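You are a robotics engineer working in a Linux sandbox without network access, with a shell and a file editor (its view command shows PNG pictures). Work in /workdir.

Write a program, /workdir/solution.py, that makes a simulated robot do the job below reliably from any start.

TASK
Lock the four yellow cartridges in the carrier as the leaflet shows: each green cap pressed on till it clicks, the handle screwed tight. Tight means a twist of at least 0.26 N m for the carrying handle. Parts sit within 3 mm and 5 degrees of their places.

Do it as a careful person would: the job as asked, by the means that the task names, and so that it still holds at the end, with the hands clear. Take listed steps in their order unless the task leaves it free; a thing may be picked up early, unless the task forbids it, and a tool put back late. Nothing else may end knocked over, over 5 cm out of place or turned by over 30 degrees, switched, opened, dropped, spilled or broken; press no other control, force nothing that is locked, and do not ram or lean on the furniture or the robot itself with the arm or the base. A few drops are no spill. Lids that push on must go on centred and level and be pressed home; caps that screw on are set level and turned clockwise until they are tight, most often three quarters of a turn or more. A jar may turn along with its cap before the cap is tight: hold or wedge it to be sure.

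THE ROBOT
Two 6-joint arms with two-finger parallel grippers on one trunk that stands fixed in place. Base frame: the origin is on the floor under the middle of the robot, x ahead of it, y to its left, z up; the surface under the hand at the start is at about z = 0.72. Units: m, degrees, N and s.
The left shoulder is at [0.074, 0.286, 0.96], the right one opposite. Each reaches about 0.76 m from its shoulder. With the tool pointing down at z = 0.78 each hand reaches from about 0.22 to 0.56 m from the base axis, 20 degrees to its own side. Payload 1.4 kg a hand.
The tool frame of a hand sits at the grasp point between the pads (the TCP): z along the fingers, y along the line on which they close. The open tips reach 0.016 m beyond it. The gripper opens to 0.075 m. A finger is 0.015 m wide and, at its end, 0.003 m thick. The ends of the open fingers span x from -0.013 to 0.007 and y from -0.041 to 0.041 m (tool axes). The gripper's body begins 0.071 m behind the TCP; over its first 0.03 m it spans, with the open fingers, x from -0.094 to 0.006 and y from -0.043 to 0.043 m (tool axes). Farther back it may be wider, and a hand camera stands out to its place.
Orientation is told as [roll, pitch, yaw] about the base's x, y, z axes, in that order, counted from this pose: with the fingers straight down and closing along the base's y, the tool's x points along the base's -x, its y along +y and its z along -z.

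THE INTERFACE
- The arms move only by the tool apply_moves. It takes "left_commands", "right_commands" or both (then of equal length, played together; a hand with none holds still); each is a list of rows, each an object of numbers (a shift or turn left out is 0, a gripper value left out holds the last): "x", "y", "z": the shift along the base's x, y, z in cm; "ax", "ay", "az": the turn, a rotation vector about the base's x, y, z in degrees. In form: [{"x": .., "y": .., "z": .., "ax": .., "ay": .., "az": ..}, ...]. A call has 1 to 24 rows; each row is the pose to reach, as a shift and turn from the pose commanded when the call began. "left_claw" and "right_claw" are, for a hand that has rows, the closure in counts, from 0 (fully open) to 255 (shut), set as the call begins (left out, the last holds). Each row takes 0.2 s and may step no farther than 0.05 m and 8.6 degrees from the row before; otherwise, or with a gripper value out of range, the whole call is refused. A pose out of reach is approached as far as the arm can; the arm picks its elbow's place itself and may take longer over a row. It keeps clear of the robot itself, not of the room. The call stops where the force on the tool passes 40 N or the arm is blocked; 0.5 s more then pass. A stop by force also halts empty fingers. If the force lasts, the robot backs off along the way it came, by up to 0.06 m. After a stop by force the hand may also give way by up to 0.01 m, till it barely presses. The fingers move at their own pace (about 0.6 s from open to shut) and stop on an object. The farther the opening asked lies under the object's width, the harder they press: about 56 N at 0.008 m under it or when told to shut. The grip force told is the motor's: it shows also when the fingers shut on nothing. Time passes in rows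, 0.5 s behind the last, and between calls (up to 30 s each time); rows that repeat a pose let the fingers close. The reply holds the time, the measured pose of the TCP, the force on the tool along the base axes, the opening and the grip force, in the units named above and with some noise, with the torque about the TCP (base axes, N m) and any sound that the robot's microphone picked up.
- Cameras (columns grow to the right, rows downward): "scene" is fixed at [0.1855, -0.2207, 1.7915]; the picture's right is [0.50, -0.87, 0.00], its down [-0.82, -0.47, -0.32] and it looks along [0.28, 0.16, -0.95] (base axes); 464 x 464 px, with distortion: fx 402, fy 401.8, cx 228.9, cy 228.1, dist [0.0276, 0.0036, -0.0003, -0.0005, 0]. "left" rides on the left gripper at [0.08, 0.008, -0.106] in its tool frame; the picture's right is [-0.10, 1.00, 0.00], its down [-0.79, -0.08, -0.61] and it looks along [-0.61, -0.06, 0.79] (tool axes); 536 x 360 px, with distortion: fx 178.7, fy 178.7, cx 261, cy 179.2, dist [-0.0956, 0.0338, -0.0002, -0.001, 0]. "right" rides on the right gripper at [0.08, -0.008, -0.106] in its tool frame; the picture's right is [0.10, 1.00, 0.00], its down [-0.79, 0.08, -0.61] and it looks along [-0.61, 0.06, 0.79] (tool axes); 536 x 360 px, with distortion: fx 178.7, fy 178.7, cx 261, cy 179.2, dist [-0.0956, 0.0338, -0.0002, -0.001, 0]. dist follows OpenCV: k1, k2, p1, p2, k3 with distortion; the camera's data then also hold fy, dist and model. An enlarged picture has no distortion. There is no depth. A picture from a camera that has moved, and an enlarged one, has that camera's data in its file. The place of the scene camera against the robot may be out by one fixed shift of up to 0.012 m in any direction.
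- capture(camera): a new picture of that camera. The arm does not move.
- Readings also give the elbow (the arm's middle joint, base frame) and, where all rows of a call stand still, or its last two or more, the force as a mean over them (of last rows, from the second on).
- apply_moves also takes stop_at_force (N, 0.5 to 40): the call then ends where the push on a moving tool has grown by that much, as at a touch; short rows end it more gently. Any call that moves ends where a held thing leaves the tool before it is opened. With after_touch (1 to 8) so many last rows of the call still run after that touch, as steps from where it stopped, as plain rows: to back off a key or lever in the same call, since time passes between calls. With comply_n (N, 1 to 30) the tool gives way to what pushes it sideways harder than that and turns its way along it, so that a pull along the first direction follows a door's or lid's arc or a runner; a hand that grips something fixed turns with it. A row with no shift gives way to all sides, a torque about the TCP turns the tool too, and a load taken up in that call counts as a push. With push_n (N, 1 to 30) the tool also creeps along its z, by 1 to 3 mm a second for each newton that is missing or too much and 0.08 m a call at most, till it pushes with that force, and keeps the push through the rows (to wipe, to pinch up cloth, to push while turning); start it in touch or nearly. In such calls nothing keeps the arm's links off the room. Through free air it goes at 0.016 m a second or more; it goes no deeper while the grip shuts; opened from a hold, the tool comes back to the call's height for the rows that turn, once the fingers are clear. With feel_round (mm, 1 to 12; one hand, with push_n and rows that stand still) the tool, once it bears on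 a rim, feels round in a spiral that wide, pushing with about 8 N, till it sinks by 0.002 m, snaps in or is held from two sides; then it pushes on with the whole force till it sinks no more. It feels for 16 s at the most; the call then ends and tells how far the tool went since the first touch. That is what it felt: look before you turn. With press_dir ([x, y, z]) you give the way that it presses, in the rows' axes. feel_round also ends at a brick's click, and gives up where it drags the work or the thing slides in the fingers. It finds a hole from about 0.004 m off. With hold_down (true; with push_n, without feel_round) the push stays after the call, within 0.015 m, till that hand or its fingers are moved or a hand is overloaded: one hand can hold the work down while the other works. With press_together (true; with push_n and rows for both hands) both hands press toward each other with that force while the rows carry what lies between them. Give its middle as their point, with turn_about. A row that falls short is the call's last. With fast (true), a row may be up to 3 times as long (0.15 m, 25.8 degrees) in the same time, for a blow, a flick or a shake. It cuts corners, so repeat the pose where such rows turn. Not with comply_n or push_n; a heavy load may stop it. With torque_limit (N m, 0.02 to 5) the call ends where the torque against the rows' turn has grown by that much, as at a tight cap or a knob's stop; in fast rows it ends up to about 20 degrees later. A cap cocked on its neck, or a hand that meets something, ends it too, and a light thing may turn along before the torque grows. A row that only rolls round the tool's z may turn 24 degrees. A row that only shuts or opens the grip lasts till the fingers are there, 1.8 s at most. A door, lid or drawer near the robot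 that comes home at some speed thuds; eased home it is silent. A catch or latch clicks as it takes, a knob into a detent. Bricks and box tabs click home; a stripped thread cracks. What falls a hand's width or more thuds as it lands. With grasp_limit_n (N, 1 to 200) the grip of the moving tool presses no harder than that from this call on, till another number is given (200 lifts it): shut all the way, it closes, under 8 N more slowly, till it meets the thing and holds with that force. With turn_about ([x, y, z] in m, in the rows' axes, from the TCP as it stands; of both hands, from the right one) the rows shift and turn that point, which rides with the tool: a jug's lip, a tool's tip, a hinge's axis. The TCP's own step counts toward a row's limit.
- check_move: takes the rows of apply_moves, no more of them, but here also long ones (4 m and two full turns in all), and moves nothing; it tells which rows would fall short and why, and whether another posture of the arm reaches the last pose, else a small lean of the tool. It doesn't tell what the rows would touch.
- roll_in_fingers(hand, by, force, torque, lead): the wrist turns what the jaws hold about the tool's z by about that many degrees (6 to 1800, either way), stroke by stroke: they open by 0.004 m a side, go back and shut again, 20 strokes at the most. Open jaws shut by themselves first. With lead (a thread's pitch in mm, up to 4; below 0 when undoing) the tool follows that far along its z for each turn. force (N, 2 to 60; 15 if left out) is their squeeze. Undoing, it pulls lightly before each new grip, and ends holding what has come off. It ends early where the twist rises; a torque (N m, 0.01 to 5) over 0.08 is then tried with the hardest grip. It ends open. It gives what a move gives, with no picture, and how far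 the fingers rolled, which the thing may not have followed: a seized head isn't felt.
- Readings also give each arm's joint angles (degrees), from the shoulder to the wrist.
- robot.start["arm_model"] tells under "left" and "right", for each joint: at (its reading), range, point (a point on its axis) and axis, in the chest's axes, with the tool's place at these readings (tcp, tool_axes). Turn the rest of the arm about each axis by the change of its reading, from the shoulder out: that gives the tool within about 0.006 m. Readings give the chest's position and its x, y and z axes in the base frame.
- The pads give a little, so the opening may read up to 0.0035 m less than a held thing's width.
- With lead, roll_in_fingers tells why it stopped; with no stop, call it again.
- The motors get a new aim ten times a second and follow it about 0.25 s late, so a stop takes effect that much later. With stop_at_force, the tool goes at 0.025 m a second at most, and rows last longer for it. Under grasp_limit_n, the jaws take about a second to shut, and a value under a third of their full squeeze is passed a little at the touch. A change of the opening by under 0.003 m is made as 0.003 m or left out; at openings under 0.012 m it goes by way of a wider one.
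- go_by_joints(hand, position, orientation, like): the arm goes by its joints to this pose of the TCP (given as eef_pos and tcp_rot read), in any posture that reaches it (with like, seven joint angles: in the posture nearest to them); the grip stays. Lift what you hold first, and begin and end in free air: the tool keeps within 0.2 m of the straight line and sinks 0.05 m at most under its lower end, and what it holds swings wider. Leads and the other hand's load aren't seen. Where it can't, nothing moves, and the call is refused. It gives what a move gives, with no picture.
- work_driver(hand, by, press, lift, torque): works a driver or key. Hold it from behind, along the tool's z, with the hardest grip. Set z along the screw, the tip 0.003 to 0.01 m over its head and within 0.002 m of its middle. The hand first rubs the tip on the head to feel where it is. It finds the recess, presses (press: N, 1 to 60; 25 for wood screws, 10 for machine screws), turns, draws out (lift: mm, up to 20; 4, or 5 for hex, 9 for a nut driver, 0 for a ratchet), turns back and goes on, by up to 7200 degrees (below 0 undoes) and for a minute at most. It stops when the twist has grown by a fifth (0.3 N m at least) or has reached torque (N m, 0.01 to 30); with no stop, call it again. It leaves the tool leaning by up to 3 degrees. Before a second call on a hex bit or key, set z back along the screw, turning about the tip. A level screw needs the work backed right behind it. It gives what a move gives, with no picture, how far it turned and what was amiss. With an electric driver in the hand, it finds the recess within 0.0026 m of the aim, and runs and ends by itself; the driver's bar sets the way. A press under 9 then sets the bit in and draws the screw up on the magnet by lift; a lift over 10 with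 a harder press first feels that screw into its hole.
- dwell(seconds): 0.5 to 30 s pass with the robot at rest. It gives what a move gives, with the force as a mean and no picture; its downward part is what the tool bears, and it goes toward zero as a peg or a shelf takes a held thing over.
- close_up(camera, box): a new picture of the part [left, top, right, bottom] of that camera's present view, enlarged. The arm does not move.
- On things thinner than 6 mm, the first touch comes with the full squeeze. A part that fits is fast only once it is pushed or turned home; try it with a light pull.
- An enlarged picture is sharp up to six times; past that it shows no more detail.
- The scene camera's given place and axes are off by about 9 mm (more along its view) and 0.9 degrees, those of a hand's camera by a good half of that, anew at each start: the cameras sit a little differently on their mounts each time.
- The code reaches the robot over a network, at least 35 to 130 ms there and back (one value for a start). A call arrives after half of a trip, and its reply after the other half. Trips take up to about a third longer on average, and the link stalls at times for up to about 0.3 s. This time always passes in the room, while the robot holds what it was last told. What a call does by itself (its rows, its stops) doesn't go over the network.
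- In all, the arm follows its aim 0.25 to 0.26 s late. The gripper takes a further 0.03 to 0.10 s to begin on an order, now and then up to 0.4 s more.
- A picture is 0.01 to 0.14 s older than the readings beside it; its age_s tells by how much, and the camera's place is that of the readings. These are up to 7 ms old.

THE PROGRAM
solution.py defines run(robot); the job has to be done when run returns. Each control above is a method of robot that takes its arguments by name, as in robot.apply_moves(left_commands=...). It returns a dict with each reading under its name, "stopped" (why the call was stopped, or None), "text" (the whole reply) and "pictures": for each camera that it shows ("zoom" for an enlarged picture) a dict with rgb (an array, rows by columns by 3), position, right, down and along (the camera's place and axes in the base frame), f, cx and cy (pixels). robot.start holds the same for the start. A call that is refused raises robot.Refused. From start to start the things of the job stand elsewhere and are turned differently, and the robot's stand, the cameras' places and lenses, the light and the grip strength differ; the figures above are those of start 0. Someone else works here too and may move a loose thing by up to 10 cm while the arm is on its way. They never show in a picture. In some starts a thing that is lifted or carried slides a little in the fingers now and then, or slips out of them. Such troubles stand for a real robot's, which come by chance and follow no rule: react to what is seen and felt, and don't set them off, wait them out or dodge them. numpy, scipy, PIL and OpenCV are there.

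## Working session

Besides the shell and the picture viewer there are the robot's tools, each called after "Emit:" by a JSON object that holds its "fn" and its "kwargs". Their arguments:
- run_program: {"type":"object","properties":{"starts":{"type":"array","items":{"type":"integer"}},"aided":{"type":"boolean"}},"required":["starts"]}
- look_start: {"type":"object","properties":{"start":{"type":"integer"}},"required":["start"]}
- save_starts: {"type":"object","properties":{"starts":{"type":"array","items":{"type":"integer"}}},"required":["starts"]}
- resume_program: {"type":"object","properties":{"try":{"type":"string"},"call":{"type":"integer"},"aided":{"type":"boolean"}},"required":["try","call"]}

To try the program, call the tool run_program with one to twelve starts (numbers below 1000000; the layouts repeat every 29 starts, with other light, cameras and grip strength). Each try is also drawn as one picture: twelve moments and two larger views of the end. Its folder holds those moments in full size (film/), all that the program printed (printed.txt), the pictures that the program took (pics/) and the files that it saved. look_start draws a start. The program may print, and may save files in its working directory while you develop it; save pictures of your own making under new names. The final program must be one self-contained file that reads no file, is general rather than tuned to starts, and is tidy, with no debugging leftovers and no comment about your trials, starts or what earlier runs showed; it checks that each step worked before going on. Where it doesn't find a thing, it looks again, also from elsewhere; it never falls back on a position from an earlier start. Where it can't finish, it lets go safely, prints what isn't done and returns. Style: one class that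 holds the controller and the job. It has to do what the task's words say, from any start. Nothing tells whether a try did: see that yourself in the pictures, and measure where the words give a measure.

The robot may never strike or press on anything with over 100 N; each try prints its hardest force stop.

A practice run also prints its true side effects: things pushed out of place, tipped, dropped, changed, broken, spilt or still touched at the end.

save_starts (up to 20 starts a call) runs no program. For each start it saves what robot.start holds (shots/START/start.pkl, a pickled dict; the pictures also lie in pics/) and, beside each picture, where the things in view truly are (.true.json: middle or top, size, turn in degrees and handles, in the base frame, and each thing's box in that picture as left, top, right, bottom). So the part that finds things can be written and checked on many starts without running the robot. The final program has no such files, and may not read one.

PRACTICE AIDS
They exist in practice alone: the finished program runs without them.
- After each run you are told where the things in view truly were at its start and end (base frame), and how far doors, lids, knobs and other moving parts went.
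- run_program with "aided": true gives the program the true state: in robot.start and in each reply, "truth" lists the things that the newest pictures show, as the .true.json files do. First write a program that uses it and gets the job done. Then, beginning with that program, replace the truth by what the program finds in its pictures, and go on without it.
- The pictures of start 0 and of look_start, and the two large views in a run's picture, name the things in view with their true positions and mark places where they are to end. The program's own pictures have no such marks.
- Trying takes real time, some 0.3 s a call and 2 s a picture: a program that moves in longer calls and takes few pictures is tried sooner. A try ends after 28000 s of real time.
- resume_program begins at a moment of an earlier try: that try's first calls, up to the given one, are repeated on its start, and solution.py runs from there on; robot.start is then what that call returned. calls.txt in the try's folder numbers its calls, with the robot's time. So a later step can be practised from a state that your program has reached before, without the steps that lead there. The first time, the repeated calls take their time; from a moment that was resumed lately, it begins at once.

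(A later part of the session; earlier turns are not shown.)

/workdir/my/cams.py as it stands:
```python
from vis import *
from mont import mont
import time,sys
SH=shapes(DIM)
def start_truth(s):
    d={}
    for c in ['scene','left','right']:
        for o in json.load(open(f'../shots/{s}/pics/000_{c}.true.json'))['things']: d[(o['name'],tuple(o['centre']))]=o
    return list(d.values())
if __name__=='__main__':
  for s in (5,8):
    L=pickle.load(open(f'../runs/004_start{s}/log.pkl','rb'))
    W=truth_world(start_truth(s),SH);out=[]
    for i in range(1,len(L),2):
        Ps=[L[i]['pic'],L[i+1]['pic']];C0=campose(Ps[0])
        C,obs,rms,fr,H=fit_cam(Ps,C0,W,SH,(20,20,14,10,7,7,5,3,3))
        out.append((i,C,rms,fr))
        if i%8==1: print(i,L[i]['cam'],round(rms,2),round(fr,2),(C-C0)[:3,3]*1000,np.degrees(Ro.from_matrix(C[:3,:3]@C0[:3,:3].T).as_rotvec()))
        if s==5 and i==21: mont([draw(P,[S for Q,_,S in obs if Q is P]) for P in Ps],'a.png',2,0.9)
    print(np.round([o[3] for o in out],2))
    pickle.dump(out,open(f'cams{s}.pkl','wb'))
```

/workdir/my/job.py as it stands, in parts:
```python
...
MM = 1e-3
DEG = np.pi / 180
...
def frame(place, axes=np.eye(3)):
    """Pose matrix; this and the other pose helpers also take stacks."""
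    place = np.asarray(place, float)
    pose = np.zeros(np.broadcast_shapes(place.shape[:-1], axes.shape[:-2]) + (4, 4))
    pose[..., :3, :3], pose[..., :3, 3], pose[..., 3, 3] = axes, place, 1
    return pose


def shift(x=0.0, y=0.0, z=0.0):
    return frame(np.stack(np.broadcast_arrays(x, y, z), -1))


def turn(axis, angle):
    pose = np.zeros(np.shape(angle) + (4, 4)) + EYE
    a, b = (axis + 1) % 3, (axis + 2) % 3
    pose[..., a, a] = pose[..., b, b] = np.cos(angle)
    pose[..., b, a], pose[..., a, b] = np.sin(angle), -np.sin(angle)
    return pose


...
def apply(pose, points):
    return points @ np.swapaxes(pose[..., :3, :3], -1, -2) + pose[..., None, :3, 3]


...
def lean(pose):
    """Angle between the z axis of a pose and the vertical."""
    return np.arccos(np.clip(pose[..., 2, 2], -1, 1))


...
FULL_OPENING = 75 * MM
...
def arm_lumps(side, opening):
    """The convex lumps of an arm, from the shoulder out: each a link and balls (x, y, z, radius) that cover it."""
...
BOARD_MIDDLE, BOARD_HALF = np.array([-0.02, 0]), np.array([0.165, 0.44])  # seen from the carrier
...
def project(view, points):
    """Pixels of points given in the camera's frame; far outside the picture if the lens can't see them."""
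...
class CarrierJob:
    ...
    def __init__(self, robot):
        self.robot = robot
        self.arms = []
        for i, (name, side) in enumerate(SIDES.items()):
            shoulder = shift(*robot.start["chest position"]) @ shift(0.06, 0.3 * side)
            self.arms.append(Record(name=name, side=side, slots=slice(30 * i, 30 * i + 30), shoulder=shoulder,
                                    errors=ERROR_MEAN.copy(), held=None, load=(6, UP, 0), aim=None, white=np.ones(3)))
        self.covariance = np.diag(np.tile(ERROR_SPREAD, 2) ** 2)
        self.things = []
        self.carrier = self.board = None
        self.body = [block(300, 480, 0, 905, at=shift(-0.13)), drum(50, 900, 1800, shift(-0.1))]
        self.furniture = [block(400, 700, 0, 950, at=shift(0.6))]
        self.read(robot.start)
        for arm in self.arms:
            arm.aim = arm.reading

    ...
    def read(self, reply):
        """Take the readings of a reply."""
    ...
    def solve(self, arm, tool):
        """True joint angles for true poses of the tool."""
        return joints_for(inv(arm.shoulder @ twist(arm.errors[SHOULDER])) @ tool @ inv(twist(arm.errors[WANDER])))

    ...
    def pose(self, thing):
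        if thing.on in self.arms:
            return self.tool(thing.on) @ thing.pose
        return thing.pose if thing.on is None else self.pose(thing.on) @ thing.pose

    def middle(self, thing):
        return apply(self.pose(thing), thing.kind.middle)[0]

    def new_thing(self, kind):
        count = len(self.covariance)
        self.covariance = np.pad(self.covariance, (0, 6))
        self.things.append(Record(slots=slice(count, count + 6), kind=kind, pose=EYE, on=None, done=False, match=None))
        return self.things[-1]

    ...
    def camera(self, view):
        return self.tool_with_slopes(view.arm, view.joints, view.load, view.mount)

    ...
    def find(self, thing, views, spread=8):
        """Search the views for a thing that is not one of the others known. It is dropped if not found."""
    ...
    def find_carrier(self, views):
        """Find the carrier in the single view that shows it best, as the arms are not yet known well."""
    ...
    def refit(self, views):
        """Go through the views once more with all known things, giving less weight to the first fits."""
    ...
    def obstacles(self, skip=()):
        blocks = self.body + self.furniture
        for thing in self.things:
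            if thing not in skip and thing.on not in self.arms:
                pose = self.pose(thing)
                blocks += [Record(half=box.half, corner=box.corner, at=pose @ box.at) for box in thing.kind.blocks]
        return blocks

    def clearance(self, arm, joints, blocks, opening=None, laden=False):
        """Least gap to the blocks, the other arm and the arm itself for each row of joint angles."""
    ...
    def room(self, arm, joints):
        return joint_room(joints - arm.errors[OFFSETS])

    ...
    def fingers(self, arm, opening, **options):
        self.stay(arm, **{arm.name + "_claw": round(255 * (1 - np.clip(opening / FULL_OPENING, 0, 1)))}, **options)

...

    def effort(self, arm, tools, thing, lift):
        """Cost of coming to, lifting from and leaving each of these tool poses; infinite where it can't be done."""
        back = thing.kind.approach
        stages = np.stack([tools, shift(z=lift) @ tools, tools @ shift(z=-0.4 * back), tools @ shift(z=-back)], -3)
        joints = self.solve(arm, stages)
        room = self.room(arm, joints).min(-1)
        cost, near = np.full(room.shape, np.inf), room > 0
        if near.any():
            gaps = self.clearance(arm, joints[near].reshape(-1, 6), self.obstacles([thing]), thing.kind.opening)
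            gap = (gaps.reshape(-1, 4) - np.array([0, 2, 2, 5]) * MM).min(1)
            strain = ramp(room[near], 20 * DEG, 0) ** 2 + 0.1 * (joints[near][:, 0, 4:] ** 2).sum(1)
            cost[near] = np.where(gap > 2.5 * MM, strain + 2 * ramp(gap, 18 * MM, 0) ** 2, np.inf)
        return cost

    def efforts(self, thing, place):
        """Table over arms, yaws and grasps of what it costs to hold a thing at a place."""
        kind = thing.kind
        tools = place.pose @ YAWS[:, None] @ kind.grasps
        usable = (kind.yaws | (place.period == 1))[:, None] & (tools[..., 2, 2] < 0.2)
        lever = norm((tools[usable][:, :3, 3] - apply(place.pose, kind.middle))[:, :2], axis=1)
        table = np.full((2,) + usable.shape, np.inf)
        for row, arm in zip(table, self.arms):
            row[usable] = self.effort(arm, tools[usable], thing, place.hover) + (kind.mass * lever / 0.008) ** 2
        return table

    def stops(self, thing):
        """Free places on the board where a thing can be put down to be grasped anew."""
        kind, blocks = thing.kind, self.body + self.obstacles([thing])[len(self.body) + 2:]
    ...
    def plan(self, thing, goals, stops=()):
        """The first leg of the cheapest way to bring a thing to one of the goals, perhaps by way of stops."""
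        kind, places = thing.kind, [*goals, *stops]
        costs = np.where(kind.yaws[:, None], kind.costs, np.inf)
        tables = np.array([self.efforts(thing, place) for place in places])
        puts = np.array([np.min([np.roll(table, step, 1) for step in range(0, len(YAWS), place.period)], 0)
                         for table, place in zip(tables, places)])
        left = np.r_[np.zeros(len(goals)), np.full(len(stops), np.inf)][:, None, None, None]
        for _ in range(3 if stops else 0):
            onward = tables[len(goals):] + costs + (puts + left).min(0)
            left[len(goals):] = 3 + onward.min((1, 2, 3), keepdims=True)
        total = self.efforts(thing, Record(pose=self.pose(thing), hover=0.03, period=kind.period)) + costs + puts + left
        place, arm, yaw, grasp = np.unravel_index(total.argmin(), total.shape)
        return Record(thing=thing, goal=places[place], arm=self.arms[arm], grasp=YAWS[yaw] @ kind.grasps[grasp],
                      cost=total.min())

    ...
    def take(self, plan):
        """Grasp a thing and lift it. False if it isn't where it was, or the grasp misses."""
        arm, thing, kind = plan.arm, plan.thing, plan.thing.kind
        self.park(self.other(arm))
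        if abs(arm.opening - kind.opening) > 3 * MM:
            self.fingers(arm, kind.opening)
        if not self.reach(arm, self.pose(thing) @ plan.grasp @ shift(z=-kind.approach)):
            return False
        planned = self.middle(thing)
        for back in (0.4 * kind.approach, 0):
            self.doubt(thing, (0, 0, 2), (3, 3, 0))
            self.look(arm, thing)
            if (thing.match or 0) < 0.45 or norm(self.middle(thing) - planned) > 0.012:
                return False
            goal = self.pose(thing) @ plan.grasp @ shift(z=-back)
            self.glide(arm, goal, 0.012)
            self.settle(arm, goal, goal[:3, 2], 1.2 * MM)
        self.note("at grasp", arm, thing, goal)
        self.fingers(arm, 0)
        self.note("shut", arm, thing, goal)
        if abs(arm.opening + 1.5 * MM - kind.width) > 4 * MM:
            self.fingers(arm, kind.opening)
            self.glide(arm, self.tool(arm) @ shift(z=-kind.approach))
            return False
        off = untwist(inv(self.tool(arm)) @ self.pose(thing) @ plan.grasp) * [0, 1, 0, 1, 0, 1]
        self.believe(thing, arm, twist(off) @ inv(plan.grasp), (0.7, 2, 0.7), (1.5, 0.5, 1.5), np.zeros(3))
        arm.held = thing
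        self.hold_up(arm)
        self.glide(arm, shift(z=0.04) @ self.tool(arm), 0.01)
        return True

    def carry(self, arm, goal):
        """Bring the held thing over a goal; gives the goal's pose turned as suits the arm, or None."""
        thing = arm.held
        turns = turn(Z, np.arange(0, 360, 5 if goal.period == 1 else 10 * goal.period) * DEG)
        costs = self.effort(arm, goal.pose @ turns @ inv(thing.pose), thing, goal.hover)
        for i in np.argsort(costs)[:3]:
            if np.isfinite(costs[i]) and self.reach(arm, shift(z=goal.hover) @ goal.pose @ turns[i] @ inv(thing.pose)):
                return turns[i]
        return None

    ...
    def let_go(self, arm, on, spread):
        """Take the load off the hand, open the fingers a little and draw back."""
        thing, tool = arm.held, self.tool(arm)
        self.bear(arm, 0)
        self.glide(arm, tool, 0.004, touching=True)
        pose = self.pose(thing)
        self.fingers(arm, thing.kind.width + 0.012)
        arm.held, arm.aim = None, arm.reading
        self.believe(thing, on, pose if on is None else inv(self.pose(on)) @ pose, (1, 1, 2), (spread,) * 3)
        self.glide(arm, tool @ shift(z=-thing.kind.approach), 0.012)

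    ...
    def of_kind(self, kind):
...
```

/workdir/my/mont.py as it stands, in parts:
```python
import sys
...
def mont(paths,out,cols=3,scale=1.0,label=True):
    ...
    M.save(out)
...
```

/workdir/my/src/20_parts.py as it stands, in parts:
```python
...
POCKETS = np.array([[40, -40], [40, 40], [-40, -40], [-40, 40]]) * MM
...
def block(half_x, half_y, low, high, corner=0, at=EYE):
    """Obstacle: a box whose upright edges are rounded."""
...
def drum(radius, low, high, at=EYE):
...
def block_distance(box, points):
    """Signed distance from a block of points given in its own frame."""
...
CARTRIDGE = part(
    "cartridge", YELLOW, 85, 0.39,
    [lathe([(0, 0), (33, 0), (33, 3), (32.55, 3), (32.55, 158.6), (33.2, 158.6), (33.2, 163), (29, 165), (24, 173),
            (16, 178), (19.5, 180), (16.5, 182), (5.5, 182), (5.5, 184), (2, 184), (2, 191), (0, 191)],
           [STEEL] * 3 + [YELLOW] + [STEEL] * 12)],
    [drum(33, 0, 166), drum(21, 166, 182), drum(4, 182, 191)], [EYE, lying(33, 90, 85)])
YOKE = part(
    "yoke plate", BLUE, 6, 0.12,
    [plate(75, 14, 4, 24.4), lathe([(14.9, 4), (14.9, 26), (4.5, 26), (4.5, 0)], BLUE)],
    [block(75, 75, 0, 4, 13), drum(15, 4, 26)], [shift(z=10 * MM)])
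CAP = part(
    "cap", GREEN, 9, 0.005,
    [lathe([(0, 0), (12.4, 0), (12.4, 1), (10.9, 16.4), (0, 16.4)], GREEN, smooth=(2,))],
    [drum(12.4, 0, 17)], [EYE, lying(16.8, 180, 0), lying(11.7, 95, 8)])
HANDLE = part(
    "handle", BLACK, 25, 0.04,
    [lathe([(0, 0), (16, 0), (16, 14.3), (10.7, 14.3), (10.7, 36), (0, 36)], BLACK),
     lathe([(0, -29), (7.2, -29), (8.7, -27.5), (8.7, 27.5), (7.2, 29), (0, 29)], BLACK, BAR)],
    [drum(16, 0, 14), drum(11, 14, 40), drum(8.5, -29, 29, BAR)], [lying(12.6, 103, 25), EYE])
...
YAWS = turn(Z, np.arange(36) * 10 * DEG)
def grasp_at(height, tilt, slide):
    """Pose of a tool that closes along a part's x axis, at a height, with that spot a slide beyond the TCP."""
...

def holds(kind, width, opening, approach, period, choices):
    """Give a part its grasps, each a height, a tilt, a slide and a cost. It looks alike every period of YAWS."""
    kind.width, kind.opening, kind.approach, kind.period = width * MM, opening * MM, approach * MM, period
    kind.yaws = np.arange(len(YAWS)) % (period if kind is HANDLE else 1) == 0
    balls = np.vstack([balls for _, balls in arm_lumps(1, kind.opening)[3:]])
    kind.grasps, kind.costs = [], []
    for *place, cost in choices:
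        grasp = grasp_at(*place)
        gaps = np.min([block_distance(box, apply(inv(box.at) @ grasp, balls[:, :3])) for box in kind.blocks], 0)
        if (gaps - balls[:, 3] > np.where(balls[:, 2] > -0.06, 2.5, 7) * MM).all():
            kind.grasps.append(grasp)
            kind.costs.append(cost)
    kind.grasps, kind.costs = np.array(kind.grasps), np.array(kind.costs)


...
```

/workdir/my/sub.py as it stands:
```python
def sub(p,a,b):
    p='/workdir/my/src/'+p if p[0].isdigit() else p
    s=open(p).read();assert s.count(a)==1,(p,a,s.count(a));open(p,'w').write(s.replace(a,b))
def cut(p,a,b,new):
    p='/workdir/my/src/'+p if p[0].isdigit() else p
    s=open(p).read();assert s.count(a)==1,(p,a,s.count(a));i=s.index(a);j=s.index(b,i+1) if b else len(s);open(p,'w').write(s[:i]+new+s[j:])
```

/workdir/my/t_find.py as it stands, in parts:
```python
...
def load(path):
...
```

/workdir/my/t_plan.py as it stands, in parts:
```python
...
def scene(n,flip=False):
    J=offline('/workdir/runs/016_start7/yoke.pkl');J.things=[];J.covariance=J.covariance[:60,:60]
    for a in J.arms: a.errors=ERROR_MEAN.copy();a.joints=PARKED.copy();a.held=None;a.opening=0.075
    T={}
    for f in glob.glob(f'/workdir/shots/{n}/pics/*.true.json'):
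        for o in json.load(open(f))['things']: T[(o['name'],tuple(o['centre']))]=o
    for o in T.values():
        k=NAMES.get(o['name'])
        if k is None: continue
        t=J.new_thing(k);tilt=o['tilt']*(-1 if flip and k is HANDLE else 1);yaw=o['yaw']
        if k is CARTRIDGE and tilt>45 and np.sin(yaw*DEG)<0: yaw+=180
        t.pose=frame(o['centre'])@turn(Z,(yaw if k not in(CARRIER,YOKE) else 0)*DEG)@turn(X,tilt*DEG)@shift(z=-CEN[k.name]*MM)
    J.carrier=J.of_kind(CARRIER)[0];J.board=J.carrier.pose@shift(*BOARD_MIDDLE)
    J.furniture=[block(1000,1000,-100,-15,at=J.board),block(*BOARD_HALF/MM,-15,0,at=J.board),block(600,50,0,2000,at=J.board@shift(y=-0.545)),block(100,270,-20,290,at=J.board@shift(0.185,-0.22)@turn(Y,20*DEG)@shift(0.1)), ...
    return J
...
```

```bash
cd /workdir/my && cat > t_why.py <<'E'
from t_plan import *
def why(J,t):
    k=t.kind;tools=(t.pose@YAWS[:,None]@k.grasps)[k.yaws].reshape(-1,4,4);tools=tools[tools[:,2,2]<0.2];o=[]
    for a in J.arms:
        st=np.stack([tools,shift(z=0.03)@tools,tools@shift(z=-0.4*k.approach),tools@shift(z=-k.approach)],-3);q=J.solve(a,st);ok=J.room(a,q).min(-1)>0
        s=f'{a.name[0]} reach {ok.sum()}'
        if ok.any():
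            B=J.obstacles([t]);G=np.array([(J.clearance(a,q[ok].reshape(-1,6),[b],k.opening).reshape(-1,4)-np.array([0,2,2,5])*MM).min(1) for b in B])
            i=G.min(0).argmax();s+=f' best gap {G.min(0)[i]*1000:.1f} by block {G[:,i].argmin()} tilt {180-lean(tools[ok][i])/DEG:.0f}'
        o.append(s)
    return o
for n in range(20):
    J=scene(n);c=J.carrier.pose[:3,3]
    cans=J.of_kind(CARTRIDGE)
    for t,p in zip([t for t in cans if lean(t.pose)<0.5],POCKETS): t.pose=J.carrier.pose@shift(*p,0.0074)
    for t in J.things:
        if t.kind is YOKE: t.pose=J.carrier.pose@shift(z=0.18)
    for t in J.things:
        if t.kind in (CAP,HANDLE) or t.kind is CARTRIDGE and lean(t.pose)>0.5:
            for f in range(1+(t.kind is HANDLE)):
                if f: t.pose=frame(apply(t.pose,HANDLE.middle)[0])@turn(Z,np.pi)@frame(-apply(t.pose,HANDLE.middle)[0])@t.pose
                e=J.efforts(t,Record(pose=t.pose,hover=0.03,period=t.kind.period))
                if not np.isfinite(e).any(): print(n,c[:2].round(3).tolist(),t.kind.name,J.middle(t).round(3).tolist(),'axis',t.pose[:3,2].round(1).tolist(),why(J,t))
E
python3 t_why.py
```

```text
0 [0.455, -0.03] handle [0.538, -0.238, 0.748] axis [-1.0, 0.0, -0.2] ['l reach 0', 'r reach 21 best gap -2.9 by block 6 tilt 23']
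0 [0.455, -0.03] handle [0.538, -0.238, 0.748] axis [1.0, -0.0, -0.2] ['l reach 0', 'r reach 15 best gap -4.0 by block 6 tilt 7']
3 [0.355, 0.02] handle [0.226, -0.124, 0.748] axis [-0.5, -0.8, -0.2] ['l reach 18 best gap -36.7 by block 0 tilt 17', 'r reach 21 best gap -18.2 by block 0 tilt 3']
3 [0.355, 0.02] handle [0.226, -0.124, 0.748] axis [0.5, 0.8, -0.2] ['l reach 33 best gap -26.2 by block 16 tilt 33', 'r reach 24 best gap -19.1 by block 19 tilt 7']
4 [0.455, 0.02] cartridge [0.724, 0.135, 0.753] axis [1.0, 0.0, 0.0] ['l reach 7 best gap -0.2 by block 2 tilt 48', 'r reach 0']
5 [0.505, 0.02] cap [0.628, 0.035, 0.744] axis [0.0, 0.0, 1.0] ['l reach 195 best gap -6.9 by block 3 tilt 55', 'r reach 146 best gap -20.6 by block 3 tilt 60']
8 [0.355, 0.02] cap [0.179, -0.263, 0.744] axis [0.0, 0.0, 1.0] ['l reach 313 best gap -13.3 by block 0 tilt 40', 'r reach 895 best gap -2.9 by block 3 tilt 40']
10 [0.405, -0.08] cap [0.522, -0.103, 0.744] axis [0.0, 0.0, 1.0] ['l reach 213 best gap 0.1 by block 10 tilt 50', 'r reach 696 best gap 1.6 by block 7 tilt 15']
13 [0.405, 0.02] handle [0.567, -0.03, 0.739] axis [0.7, -0.1, -0.7] ['l reach 6 best gap -64.1 by block 2 tilt 87', 'r reach 3 best gap -64.5 by block 2 tilt 77']
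13 [0.405, 0.02] handle [0.567, -0.03, 0.739] axis [-0.7, 0.1, -0.7] ['l reach 18 best gap -39.4 by block 7 tilt 33', 'r reach 21 best gap -36.8 by block 7 tilt 23']
14 [0.355, -0.08] handle [0.512, 0.017, 0.739] axis [0.7, -0.3, -0.7] ['l reach 3 best gap -19.1 by block 5 tilt 17', 'r reach 4 best gap -63.0 by block 2 tilt 77']
14 [0.355, -0.08] handle [0.512, 0.017, 0.739] axis [-0.7, 0.3, -0.7] ['l reach 18 best gap -7.5 by block 3 tilt 23', 'r reach 36 best gap -7.5 by block 3 tilt 23']
14 [0.355, -0.08] cap [0.496, -0.096, 0.744] axis [0.0, 0.0, 1.0] ['l reach 262 best gap 2.1 by block 5 tilt 35', 'r reach 783 best gap 2.1 by block 5 tilt 35']
15 [0.505, 0.02] cap [0.697, 0.068, 0.729] axis [0.0, 0.0, -1.0] ['l reach 76 best gap -17.4 by block 5 tilt 50', 'r reach 14 best gap -58.0 by block 2 tilt 90']
16 [0.455, 0.02] handle [0.519, -0.19, 0.748] axis [0.8, -0.5, -0.2] ['l reach 0', 'r reach 15 best gap -5.2 by block 6 tilt 7']
19 [0.455, -0.03] cartridge [0.728, 0.234, 0.753] axis [1.0, -0.0, 0.0] ['l reach 0', 'r reach 0']
```

```bash
cd /workdir/my && cat > t_leaf.py <<'E'
import json,glob,numpy as np
for n in range(20):
    T={}
    for f in glob.glob(f'/workdir/shots/{n}/pics/*.true.json'):
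        for o in json.load(open(f))['things']: T[o['name']]=o
    c=np.array(T['carrier base']['centre'])
    o=T.get('carrier leaflet');y=T.get('yoke plate')
    print(n,c[:2],o and ((np.array(o['centre'])-c*[1,1,0]).round(3).tolist(),o['size'],o['yaw'],o['tilt']),y and ((np.array(y['centre'])-c)[:2].round(3).tolist(),y['yaw']),[k for k in T if k not in('carrier base','carrier leaflet','yoke plate','green stem cap','carrying handle','yellow gas cartridge','cartridge board')])
E
python3 t_leaf.py; grep -h -o "carrier leaflet[^;]*" ../runs/*/*.txt | sort | uniq | head; python3 - <<'E'
import pickle,sys
sys.path.insert(0,'/workdir/my')
from dev import *
print(open('/workdir/my/t_find.py').read()[:1500])
E
```

```text
0 [ 0.455 -0.03 ] None ([0.03, -0.335], -90.0) []
1 [ 0.405 -0.03 ] None ([0.03, -0.335], -90.0) []
2 [ 0.405 -0.08 ] ([0.273, -0.176, 0.853], [0.42, 0.193, 0.265], -93.0, 0) ([0.03, -0.335], -90.0) []
3 [0.355 0.02 ] ([0.305, -0.216, 0.853], [0.42, 0.193, 0.265], -87.0, 0) ([0.03, -0.335], -90.0) []
4 [0.455 0.02 ] ([0.305, -0.203, 0.853], [0.42, 0.193, 0.265], -84.0, 0) ([0.03, -0.335], -90.0) []
5 [0.505 0.02 ] None ([0.03, -0.335], -90.0) []
6 [ 0.405 -0.03 ] None ([0.03, -0.335], -90.0) []
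7 [ 0.455 -0.03 ] None ([0.03, -0.335], -90.0) []
8 [0.355 0.02 ] ([0.325, -0.191, 0.853], [0.42, 0.193, 0.265], -81.0, 0) ([0.03, -0.335], -90.0) []
9 [0.405 0.02 ] None ([0.03, -0.335], -90.0) []
10 [ 0.405 -0.08 ] ([0.276, -0.25, 0.853], [0.42, 0.193, 0.265], -90.0, 0) ([0.03, -0.335], -90.0) []
11 [ 0.455 -0.03 ] None ([0.03, -0.335], -90.0) []
12 [ 0.405 -0.03 ] None ([0.03, -0.335], -90.0) []
13 [0.405 0.02 ] None ([0.03, -0.335], -90.0) []
14 [ 0.355 -0.08 ] ([0.331, -0.18, 0.853], [0.42, 0.193, 0.265], -101.0, 0) ([0.03, -0.335], -90.0) []
15 [0.505 0.02 ] None ([0.03, -0.335], -90.0) []
16 [0.455 0.02 ] None ([0.03, -0.335], -90.0) []
17 [ 0.405 -0.03 ] None ([0.03, -0.335], -90.0) []
18 [ 0.455 -0.03 ] None ([0.03, -0.335], -90.0) []
19 [ 0.455 -0.03 ] None ([0.03, -0.335], -90.0) []
from job import *
import pickle,sys,time,glob
from cams import start_truth
from mont import mont
np.set_printoptions(precision=1,suppress=True,linewidth=170)
NAMES={'carrier base':CARRIER,'yellow gas cartridge':CARTRIDGE,'yoke plate':YOKE,'green stem cap':CAP,'carrying handle':HANDLE}
CEN={'carrier':108,'cartridge':95.5,'yoke plate':13,'cap':9,'handle':24.5}
V='-v' in sys.argv
class D(CarrierJob):
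    def note(s,*w):
        if not V: return
        if w[0]=='rivals': print('   guess',w[1].kind.name,w[2][0][:3,3]*1000,[(round(lean(p)/DEG),round(np.arctan2(p[1,2],p[0,2])/DEG),round(float(m.match),2),round(m.fill)) for p,m in zip(w[2],w[3])]) if len(w[2])>1 or w[3][0].match<0.6 else 0
        else: print('  ',*w)
def overlay(J,v,scale=2):
    im=cv2.resize(np.clip(v.image,0,255).astype(np.uint8),None,fx=scale,fy=scale,interpolation=cv2.INTER_CUBIC)
    for s in J.sightings(v,J.things):
        for u in s.edges.pixels: cv2.circle(im,tuple(np.round((u*scale+(scale-1)/2)*16).astype(int)),20,(255,0,255),-1,cv2.LINE_AA,4)
    return im
def load(path):
    views,start=pickle.load(open(path,'rb'));J=D(Record(start=start))
    for v in views: v.arm=J.arms[v.arm=='right'];v.image=v.image.astype(np.float32);v.like=likeness(v.image)
    for v in views:
        if not isinstance(v.hand,list):
            v.hand=[wrap(b) for _,b in arm_lumps(v.arm.side,0.075)[-4:]];o=J.other(v.arm);L=J.true_links(o,PARKED);v.beside=[wrap(b,L[l]) for l,b in arm_lumps(o.side,0.075)]
    for a in J.arms:
     
```

```bash
cd /workdir/my && sed -n 26,60p t_find.py | cut -c1-260; cat > t_wire.py <<'E'
from t_find import *
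def wire(J,v,boxes,scale=1.5):
    im=cv2.resize((np.clip(v.image/255*1.5,0,1)**0.7*255).astype(np.uint8),None,fx=scale,fy=scale,interpolation=cv2.INTER_CUBIC);C=inv(J.camera(v)[0])
    for lo,hi,at in boxes:
        P=np.array(list(product(*zip(lo,hi))))
        for i in range(8):
            for j in range(i):
                if (P[i]!=P[j]).sum()==1:
                    L=apply(C@at,np.linspace(P[i],P[j],int(norm(P[i]-P[j])/0.012)+2));L=L[L[:,2]>0.3*norm(L,axis=1)]
                    for u in project(v,L): cv2.circle(im,tuple(np.round((u*scale+(scale-1)/2)*16).astype(int)),14,(255,0,255),-1,cv2.LINE_AA,4)
    return im
E
python3 -c "
import cv2
a=cv2.imread('/workdir/shots/8/pics/000_scene.png');b=cv2.imread('/workdir/shots/15/pics/000_scene.png')
import numpy as np
cv2.imwrite('a.png',cv2.resize(np.hstack([a,b]),None,fx=1.5,fy=1.5,interpolation=cv2.INTER_CUBIC))"
```

```text
        J.balance_white([v for v in views if v.arm is a][0])
    for v in views: v.image=(v.image/v.arm.white).astype(np.float32);v.like=likeness(v.image)
    return J,views
def compare(J,truth):
    out=[];off=0
    b=[o for o in truth if o['name']=='carrier base'][0];off=apply(J.pose(J.carrier),np.array([0,0,.108]))[0]-b['centre']
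    for o in truth:
        k=NAMES.get(o['name'])
        if k is None or k is CARRIER: continue
        c=[(apply(J.pose(t),np.array([0,0,CEN[k.name]/1000]))[0]-off-o['centre'],J.pose(t)) for t in J.things if t.kind is k]
        if not c: out.append(k.name+' MISSING');continue
        e,M=min(c,key=lambda e:norm(e[0]));x=f'{k.name[:3]} {norm(e)*1000:.1f}'
        if o['tilt'] or lean(M)>0.1: x+=f"(t{lean(M)/DEG-o['tilt']:.0f},h{(np.degrees(np.arctan2(M[1,2],M[0,2]))-(o['yaw'] if k is not CARTRIDGE else abs(o['yaw']))+270)%360-180:.0f})"
        out.append(x)
    return f'off {off*1000} '+' '.join(out)
if __name__=='__main__':
  for s in [a for a in sys.argv[1:] if a[0]!='-']:
    J,views=load(sorted(glob.glob(f'../runs/*_start{s}/views.pkl'))[-1]);t0=time.time()
    J.carrier=J.find_carrier(views);J.board=J.carrier.pose@shift(*BOARD_MIDDLE);t1=time.time()
    for k in [CARTRIDGE]*4+[YOKE]+[CAP]*4+[HANDLE]: J.find(J.new_thing(k),views)
    J.refit(views);t2=time.time();print(s,compare(J,start_truth(int(s))),f'{t1-t0:.1f}s {t2-t1:.1f}s')
    if '-p' in sys.argv: mont([overlay(J,v) for v in [views[i] for i in (0,1,4,6)]],'a.png',2,0.65)
```

View /workdir/my/a.png

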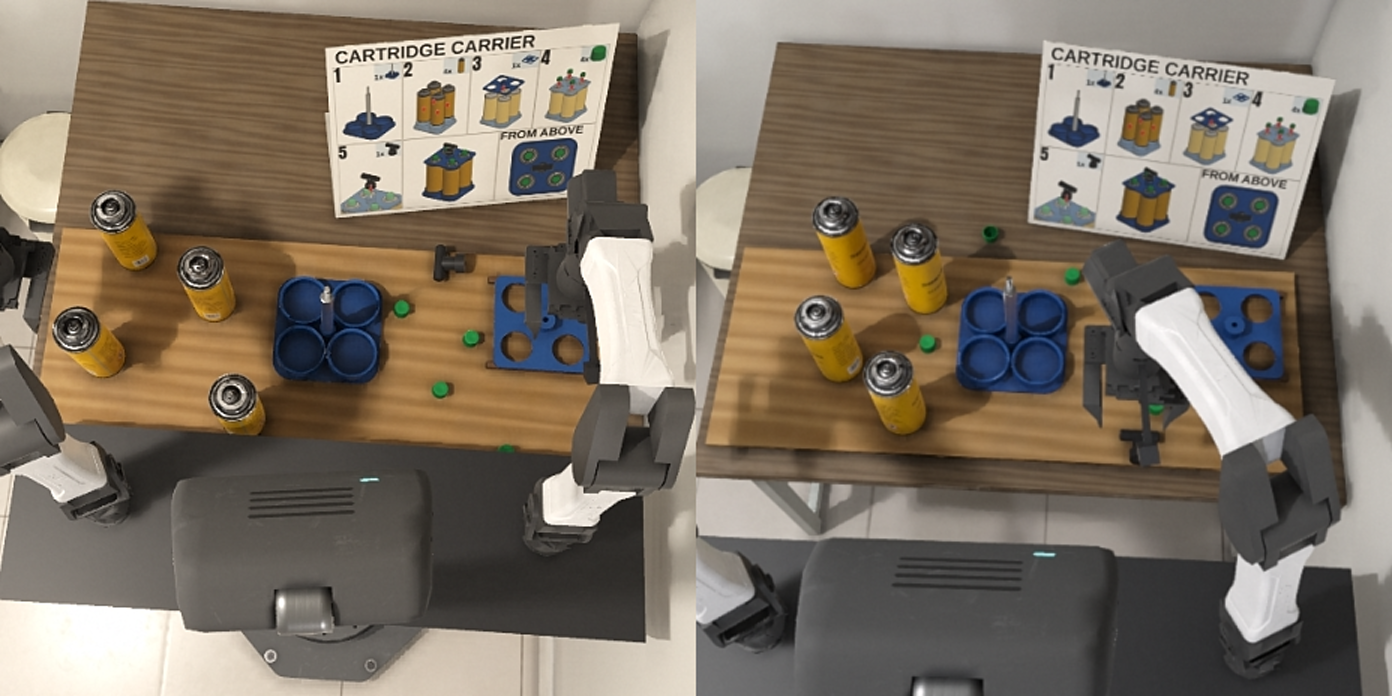

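```bash
cd /workdir/my && cat >> t_wire.py <<'E'
J,views=load('../runs/008_start3/views.pkl')
J.carrier=J.find_carrier(views);J.board=J.carrier.pose@shift(*BOARD_MIDDLE)
for k in [CARTRIDGE]*4+[YOKE]+[CAP]*4+[HANDLE]: J.find(J.new_thing(k),views)
J.refit(views);print(J.carrier.pose[:3,3]*1000,len(views))
Y_=J.pose(J.of_kind(YOKE)[0]);c=J.carrier.pose
B=[((-0.1,-0.46,0.875),(0.15,0.46,0.9),EYE),((-0.045,-0.42,0),(-0.033,-0.25,0.012),c),((0.093,-0.42,0),(0.105,-0.25,0.012),c)]
mont([wire(J,v,B,1.25) for v in [views[i] for i in map(int,sys.argv[1:])]],'a.png',2)
E
python3 t_wire.py 1 2 4 6 7 9
```

```text
Traceback (most recent call last):
  File "/workdir/my/t_wire.py", line 13, in <module>
    J.carrier=J.find_carrier(views);J.board=J.carrier.pose@shift(*BOARD_MIDDLE)
              ~~~~~~~~~~~~~~^^^^^^^
  File "/workdir/my/job.py", line 884, in find_carrier
    best = [max([score for score, _ in self.guesses(CARRIER, EYE, [view])], default=0) for view in views]
                                       ~~~~~~~~~~~~^^^^^^^^^^^^^^^^^^^^^^
  File "/workdir/my/job.py", line 792, in guesses
    masks = [self.uncovered(view, self.things) for view in views]
             ~~~~~~~~~~~~~~^^^^^^^^^^^^^^^^^^^
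  File "/workdir/my/job.py", line 769, in uncovered
    camera = self.camera(view)[0]
             ~~~~~~~~~~~^^^^^^
  File "/workdir/my/job.py", line 660, in camera
    return self.tool_with_slopes(view.arm, view.joints, view.load, view.mount)
           ~~~~~~~~~~~~~~~~~~~~~^^^^^^^^^^^^^^^^^^^^^^^^^^^^^^^^^^^^^^^^^^^^^^
  File "/workdir/my/job.py", line 596, in tool_with_slopes
    joints = joints + errors[:, OFFSETS] + errors[:, SOFTNESS] * weight_torques(joints, LINK_MASSES + [load])
                                                                 ~~~~~~~~~~~~~~^^^^^^^^^^^^^^^^^^^^^^^^^^^^^^
  File "/workdir/my/job.py", line 149, in weight_torques
    for link, place, mass in masses:
        ^^^^^^^^^^^^^^^^^
ValueError: not enough values to unpack (expected 3, got 2)
```

View /workdir/my/a.png

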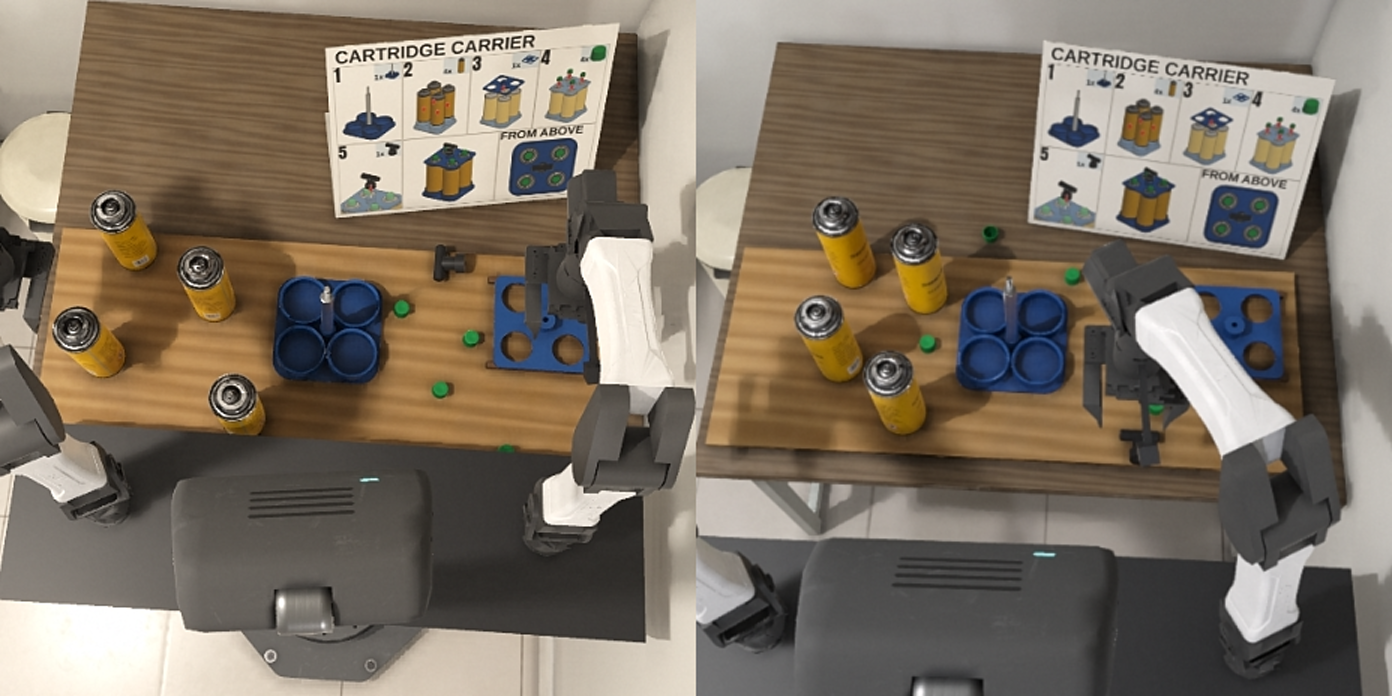

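```bash
cd /workdir/my && sed -i "s/for v in views: v.arm=J.arms\[v.arm=='right'\];/for v in views: v.load=(6,UP,0);v.arm=J.arms[v.arm=='right'];/" t_find.py && python3 t_wire.py 1 2 4 6 7 9
```

```text
[350.8  15.9 734.8] 10
```

View /workdir/my/a.png

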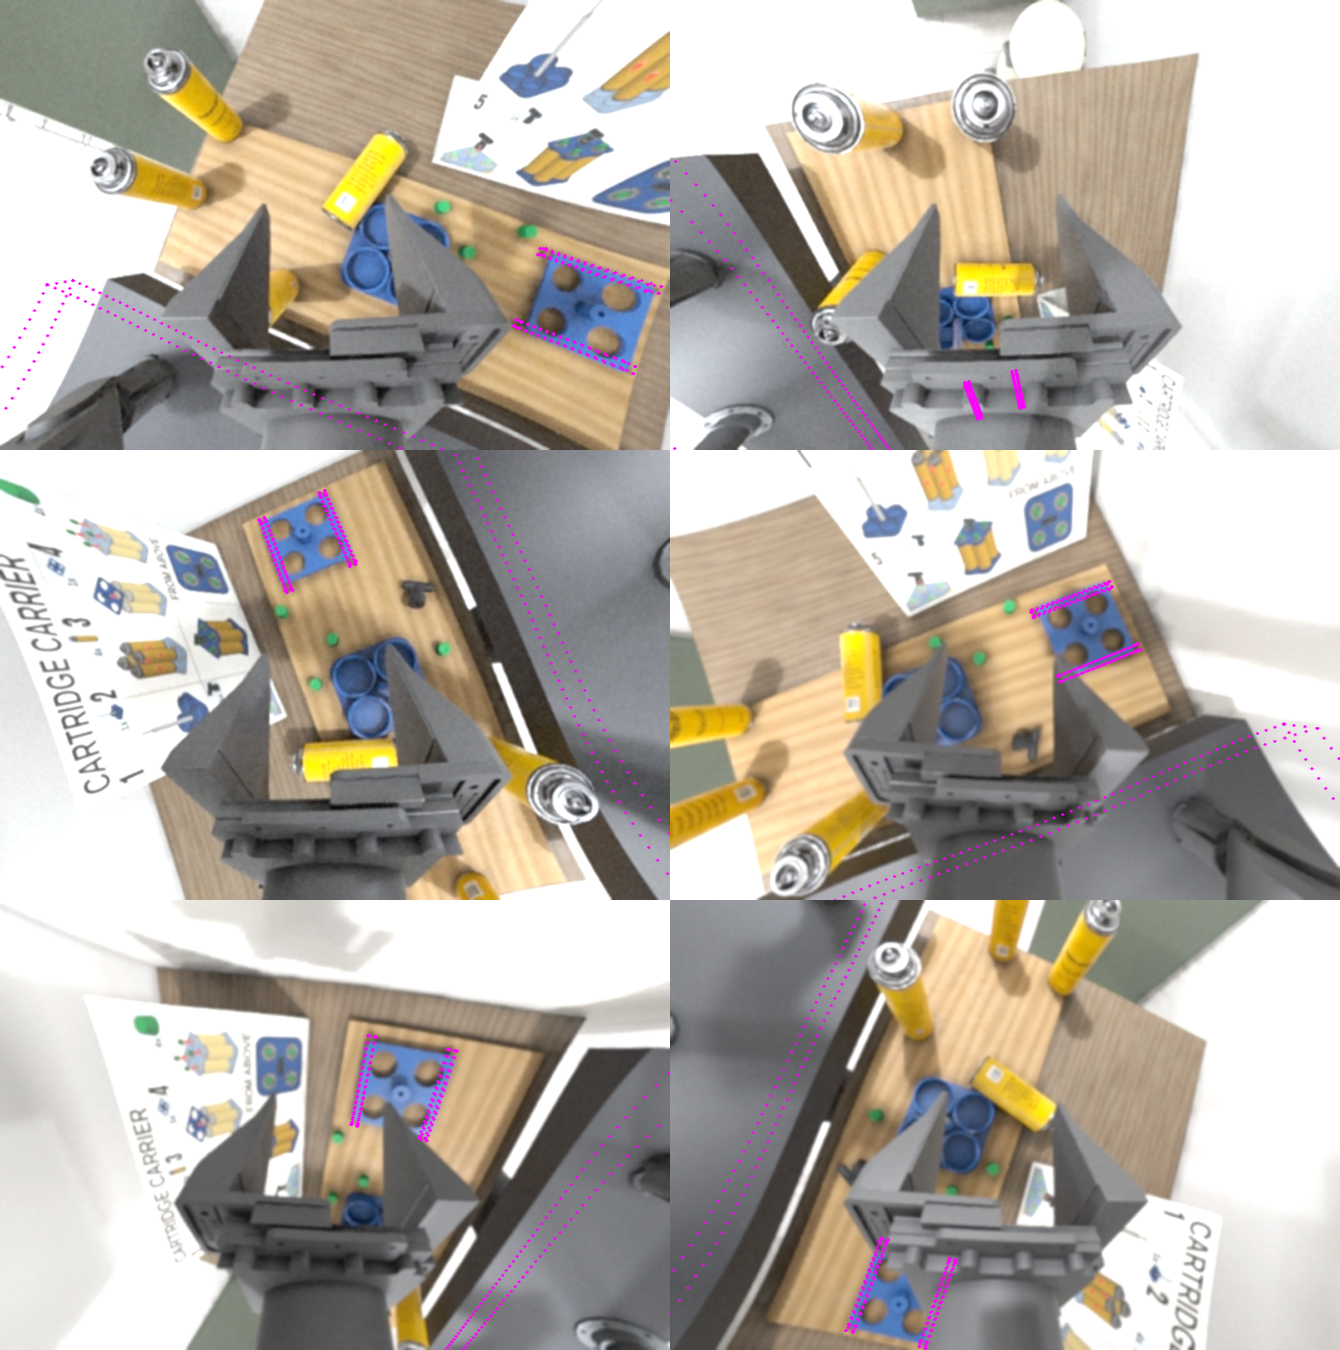

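```bash
cd /workdir/my && cat > t_plat.py <<'E'
from t_find import *
J,views=load('../runs/008_start3/views.pkl')
J.carrier=J.find_carrier(views);J.board=J.carrier.pose@shift(*BOARD_MIDDLE)
tile={1:(0,0),2:(670,0),4:(0,450),6:(670,450),7:(0,900),9:(670,900)}
def ray(i,u):
    v=views[i];u=(np.array(u,float)-tile[i])/1.25
    K=np.array([[v.focal[0],0,v.centre[0]],[0,v.focal[1],v.centre[1]],[0,0,1]])
    p=cv2.undistortPointsIter(u[None,None],K,np.array(v.distortion),None,None,(3,100,1e-8))[0,0];C=J.camera(v)[0]
    return C[:3,3],C[:3,:3]@np.r_[p,1]
def line(obs):
    A=[];b=[]
    for i,u in obs:
        o,d=ray(i,u);n=np.array([-d[2],d[0]]);n/=norm(n);A.append(n);b.append(n@o[[0,2]])
    A=np.array(A);b=np.array(b);x=np.linalg.lstsq(A,b,rcond=None)[0];print(x*1000,(A@x-b)*1000);return x
line([(2,(706,155)),(4,(432,452)),(4,(500,612)),(4,(630,880)),(7,(637,1050)),(7,(420,1349)),(9,(885,903)),(9,(690,1349)),(6,(1212,717)),(1,(107,280))])
line([(2,(758,153)),(2,(815,245)),(4,(405,455)),(4,(475,605)),(4,(590,840)),(7,(590,1048)),(7,(478,1222)),(9,(925,905)),(1,(140,275))])
for i,u in [(2,(706,155)),(2,(758,153)),(7,(637,1050)),(7,(590,1048)),(1,(107,280)),(6,(1245,722))]:
    o,d=ray(i,u);print(o*1000,[(o+d*(z-o[2])/d[2])*1000 for z in (0.8,0.85,0.89)])
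E
python3 t_plat.py
```

```text
[198.6 903.5] [ -3.2   1.7  -3.5  -2.2  -8.3 -10.1  27.1  -3.5  -7.5   9.5]
[126.2 751.9] [  4.   -6.3  -1.9  -0.9  16.4  -1.3 -11.6   3.6  -2. ]
[ 448.9  398.2 1151.9] [array([100.7, 440.6, 800. ]), array([150.2, 434.6, 850. ]), array([189.8, 429.8, 890. ])]
[ 448.9  398.2 1151.9] [array([160.5, 434.2, 800. ]), array([201.4, 429.1, 850. ]), array([234.2, 425. , 890. ])]
[ 437.2 -400.  1166.1] [array([ 119.8, -427.9,  800. ]), array([ 163.2, -424.1,  850. ]), array([ 197.8, -421.1,  890. ])]
[ 437.2 -400.  1166.1] [array([ 163.7, -425.7,  800. ]), array([ 201. , -422.2,  850. ]), array([ 230.9, -419.4,  890. ])]
[ 348.8  119.1 1153.8] [array([120.6, 491.8, 800. ]), array([152.8, 439.1, 850. ]), array([178.6, 397. , 890. ])]
[ 332.4 -120.9 1170.8] [array([ 131. , -482.2,  800. ]), array([ 158.1, -433.5,  850. ]), array([ 179.8, -394.5,  890. ])]
```

```bash
cd /workdir/my && python3 - <<'E'
from sub import *
cut('20_parts.py','def holds(',None,'''def opening_for(width):
    return min(width + 22 * MM, FULL_OPENING)


def holds(kind, approach, period, choices):
    """Give a part its grasps, each a width, a height, a tilt, a slide and a cost. It looks alike every period of YAWS."""
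    kind.approach, kind.period = approach * MM, period
    kind.yaws = np.arange(len(YAWS)) % (period if kind is HANDLE else 1) == 0
    kept = []
    for width, *place, cost in choices:
        grasp = grasp_at(*place)
        balls = np.vstack([balls for _, balls in arm_lumps(1, opening_for(width * MM))[3:]])
        balls[:, 1] -= np.where(balls[:, 2] > -0.06, np.sign(balls[:, 1]), 0) * (opening_for(width * MM) - width * MM) / 2
        gaps = np.min([block_distance(box, apply(inv(box.at) @ grasp, balls[:, :3])) for box in kind.blocks], 0)
        if (gaps - balls[:, 3] > np.where(balls[:, 2] > -0.06, -1, 7) * MM).all():
            kept.append((grasp, width * MM, cost))
    kind.grasps, kind.widths, kind.costs = map(np.array, zip(*kept))


holds(CARTRIDGE, 85, 1, [(65, height, tilt, 0, abs(height - 142) / 60 + min(abs(tilt - 25) / 70, 1) ** 2)
                         for height in (148, 138, 120, 100, 85, 65, 45, 30) for tilt in range(-150, 151, 10)
                         if height > 110 and -50 <= tilt <= 100 or 70 < height < 110 or height < 70 and tilt > 110])
holds(YOKE, 55, 9, [(30, 17, tilt, slide, (tilt / 60) ** 2 + slide / 20) for slide in (5, 8) for tilt in range(-20, 51, 5)])
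holds(CAP, 55, 1, [(23, 13, tilt, 11, (tilt / 40) ** 2) for tilt in range(-70, 71, 5)]
      + [(23, 9, tilt, 12, 2) for tilt in range(-175, 181, 5) if abs(tilt) > 35])
holds(HANDLE, 60, 18, [(width, height, tilt, slide, (tilt / 90) ** 2 + slide / 10)
                       for width, height, slide in ((58, 40.5, 7), (58, 40.5, 12), (58, 40.5, 14), (32, 7, 10))
                       for tilt in range(-170, 171, 10)])
''')
sub('70_hands.py','def effort(self, arm, tools, thing, lift):','def effort(self, arm, tools, thing, lift, width):')
sub('70_hands.py','self.obstacles([thing]), thing.kind.opening)','self.obstacles([thing]), opening_for(width))')
sub('70_hands.py','''        lever = norm((tools[usable][:, :3, 3] - apply(place.pose, kind.middle))[:, :2], axis=1)
        table = np.full((2,) + usable.shape, np.inf)
        for row, arm in zip(table, self.arms):
            row[usable] = self.effort(arm, tools[usable], thing, place.hover) + (kind.mass * lever / 0.008) ** 2
        return table
''','''        table = np.full((2,) + usable.shape, np.inf)
        for (row, arm), width in product(zip(table, self.arms), set(kind.widths)):
            some = usable & (kind.widths == width)
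            row[some] = self.effort(arm, tools[some], thing, place.hover, width)
        lever = norm((tools[..., :3, 3] - apply(place.pose, kind.middle))[..., :2], axis=-1)
        return table + (kind.mass * lever / 0.01) ** 2
''')
sub('70_hands.py',"                      cost=total.min())","                      width=kind.widths[grasp], cost=total.min())")
sub('70_hands.py',"thing, goal.hover)","thing, goal.hover, arm.width)")
sub('70_hands.py','''        if abs(arm.opening - kind.opening) > 3 * MM:
            self.fingers(arm, kind.opening)
''','''        if abs(arm.opening - opening_for(plan.width)) > 3 * MM:
            self.fingers(arm, opening_for(plan.width))
''')
sub('70_hands.py','''kind.width) > 4 * MM:
            self.fingers(arm, kind.opening)''','''plan.width) > 4 * MM:
            self.fingers(arm, opening_for(plan.width))''')
sub('70_hands.py',"        arm.held = thing\n","        arm.held, arm.width = thing, plan.width\n")
sub('70_hands.py',"thing.kind.width + 0.012","arm.width + 0.012")
sub('40_core.py',"self.body = [block(300, 480, 0, 905, at=shift(-0.13)), drum(50, 900, 1800, shift(-0.1))]","""self.body = [block(300, 440, 0, 860, at=shift(-0.135)), drum(50, 860, 1800, shift(-0.1)),
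                     *(drum(50, -100, 20, arm.shoulder) for arm in self.arms)]""")
sub('t_plan.py',"block(90,90,0,12,at=J.carrier.pose@shift(0.03,-0.335))]","*(block(8,87,0,12,at=J.carrier.pose@shift(0.03+s*0.069,-0.335)) for s in (1,-1))]\n    J.body=[block(300,440,0,860,at=shift(-0.135)),drum(50,860,1800,shift(-0.1)),*(drum(50,-100,20,a.shoulder) for a in J.arms)]")
sub('t_why.py',"k.opening).reshape","0.05 if k is CAP else 0.075).reshape")
sub('t_why.py',"    for t,p in zip([t for t in cans if lean(t.pose)<0.5],POCKETS): t.pose=J.carrier.pose@shift(*p,0.0074)\n","    J.things=[t for t in J.things if not(t.kind is CARTRIDGE and lean(t.pose)<0.5)]\n")
sub('t_why.py',"t.pose=J.carrier.pose@shift(z=0.18)","pass")
E
python3 build.py; python3 -c "
from job import *
for k in (CARTRIDGE,YOKE,CAP,HANDLE): print(k.name,len(k.grasps))
print([(round(w*1000),round(180-lean(g)/DEG)) for g,w in zip(HANDLE.grasps,HANDLE.widths) if w<0.04])
"; python3 t_why.py; sed -i 's/((-0.1,-0.46,0.875),(0.15,0.46,0.9),EYE)/((-0.1,-0.43,0.8),(0.16,0.43,0.855),EYE)/' t_wire.py; python3 t_wire.py 2 4 7 9
```

```text
1282 lines
cartridge 75
yoke plate 30
cap 86
handle 130
[(32, 170), (32, 160), (32, 150), (32, 140), (32, 130), (32, 120), (32, 110), (32, 100), (32, 90), (32, 80), (32, 70), (32, 60), (32, 50), (32, 40), (32, 30), (32, 80), (32, 90), (32, 100), (32, 110), (32, 120), (32, 130), (32, 140), (32, 150), (32, 160), (32, 170)]
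13 [0.405, 0.02] handle [0.567, -0.03, 0.739] axis [-0.7, 0.1, -0.7] ['l reach 23 best gap -4.2 by block 5 tilt 33', 'r reach 27 best gap -4.2 by block 5 tilt 33']
15 [0.505, 0.02] cap [0.697, 0.068, 0.729] axis [0.0, 0.0, -1.0] ['l reach 76 best gap -15.8 by block 7 tilt 50', 'r reach 14 best gap -51.2 by block 4 tilt 70']
[350.8  15.9 734.8] 10
```

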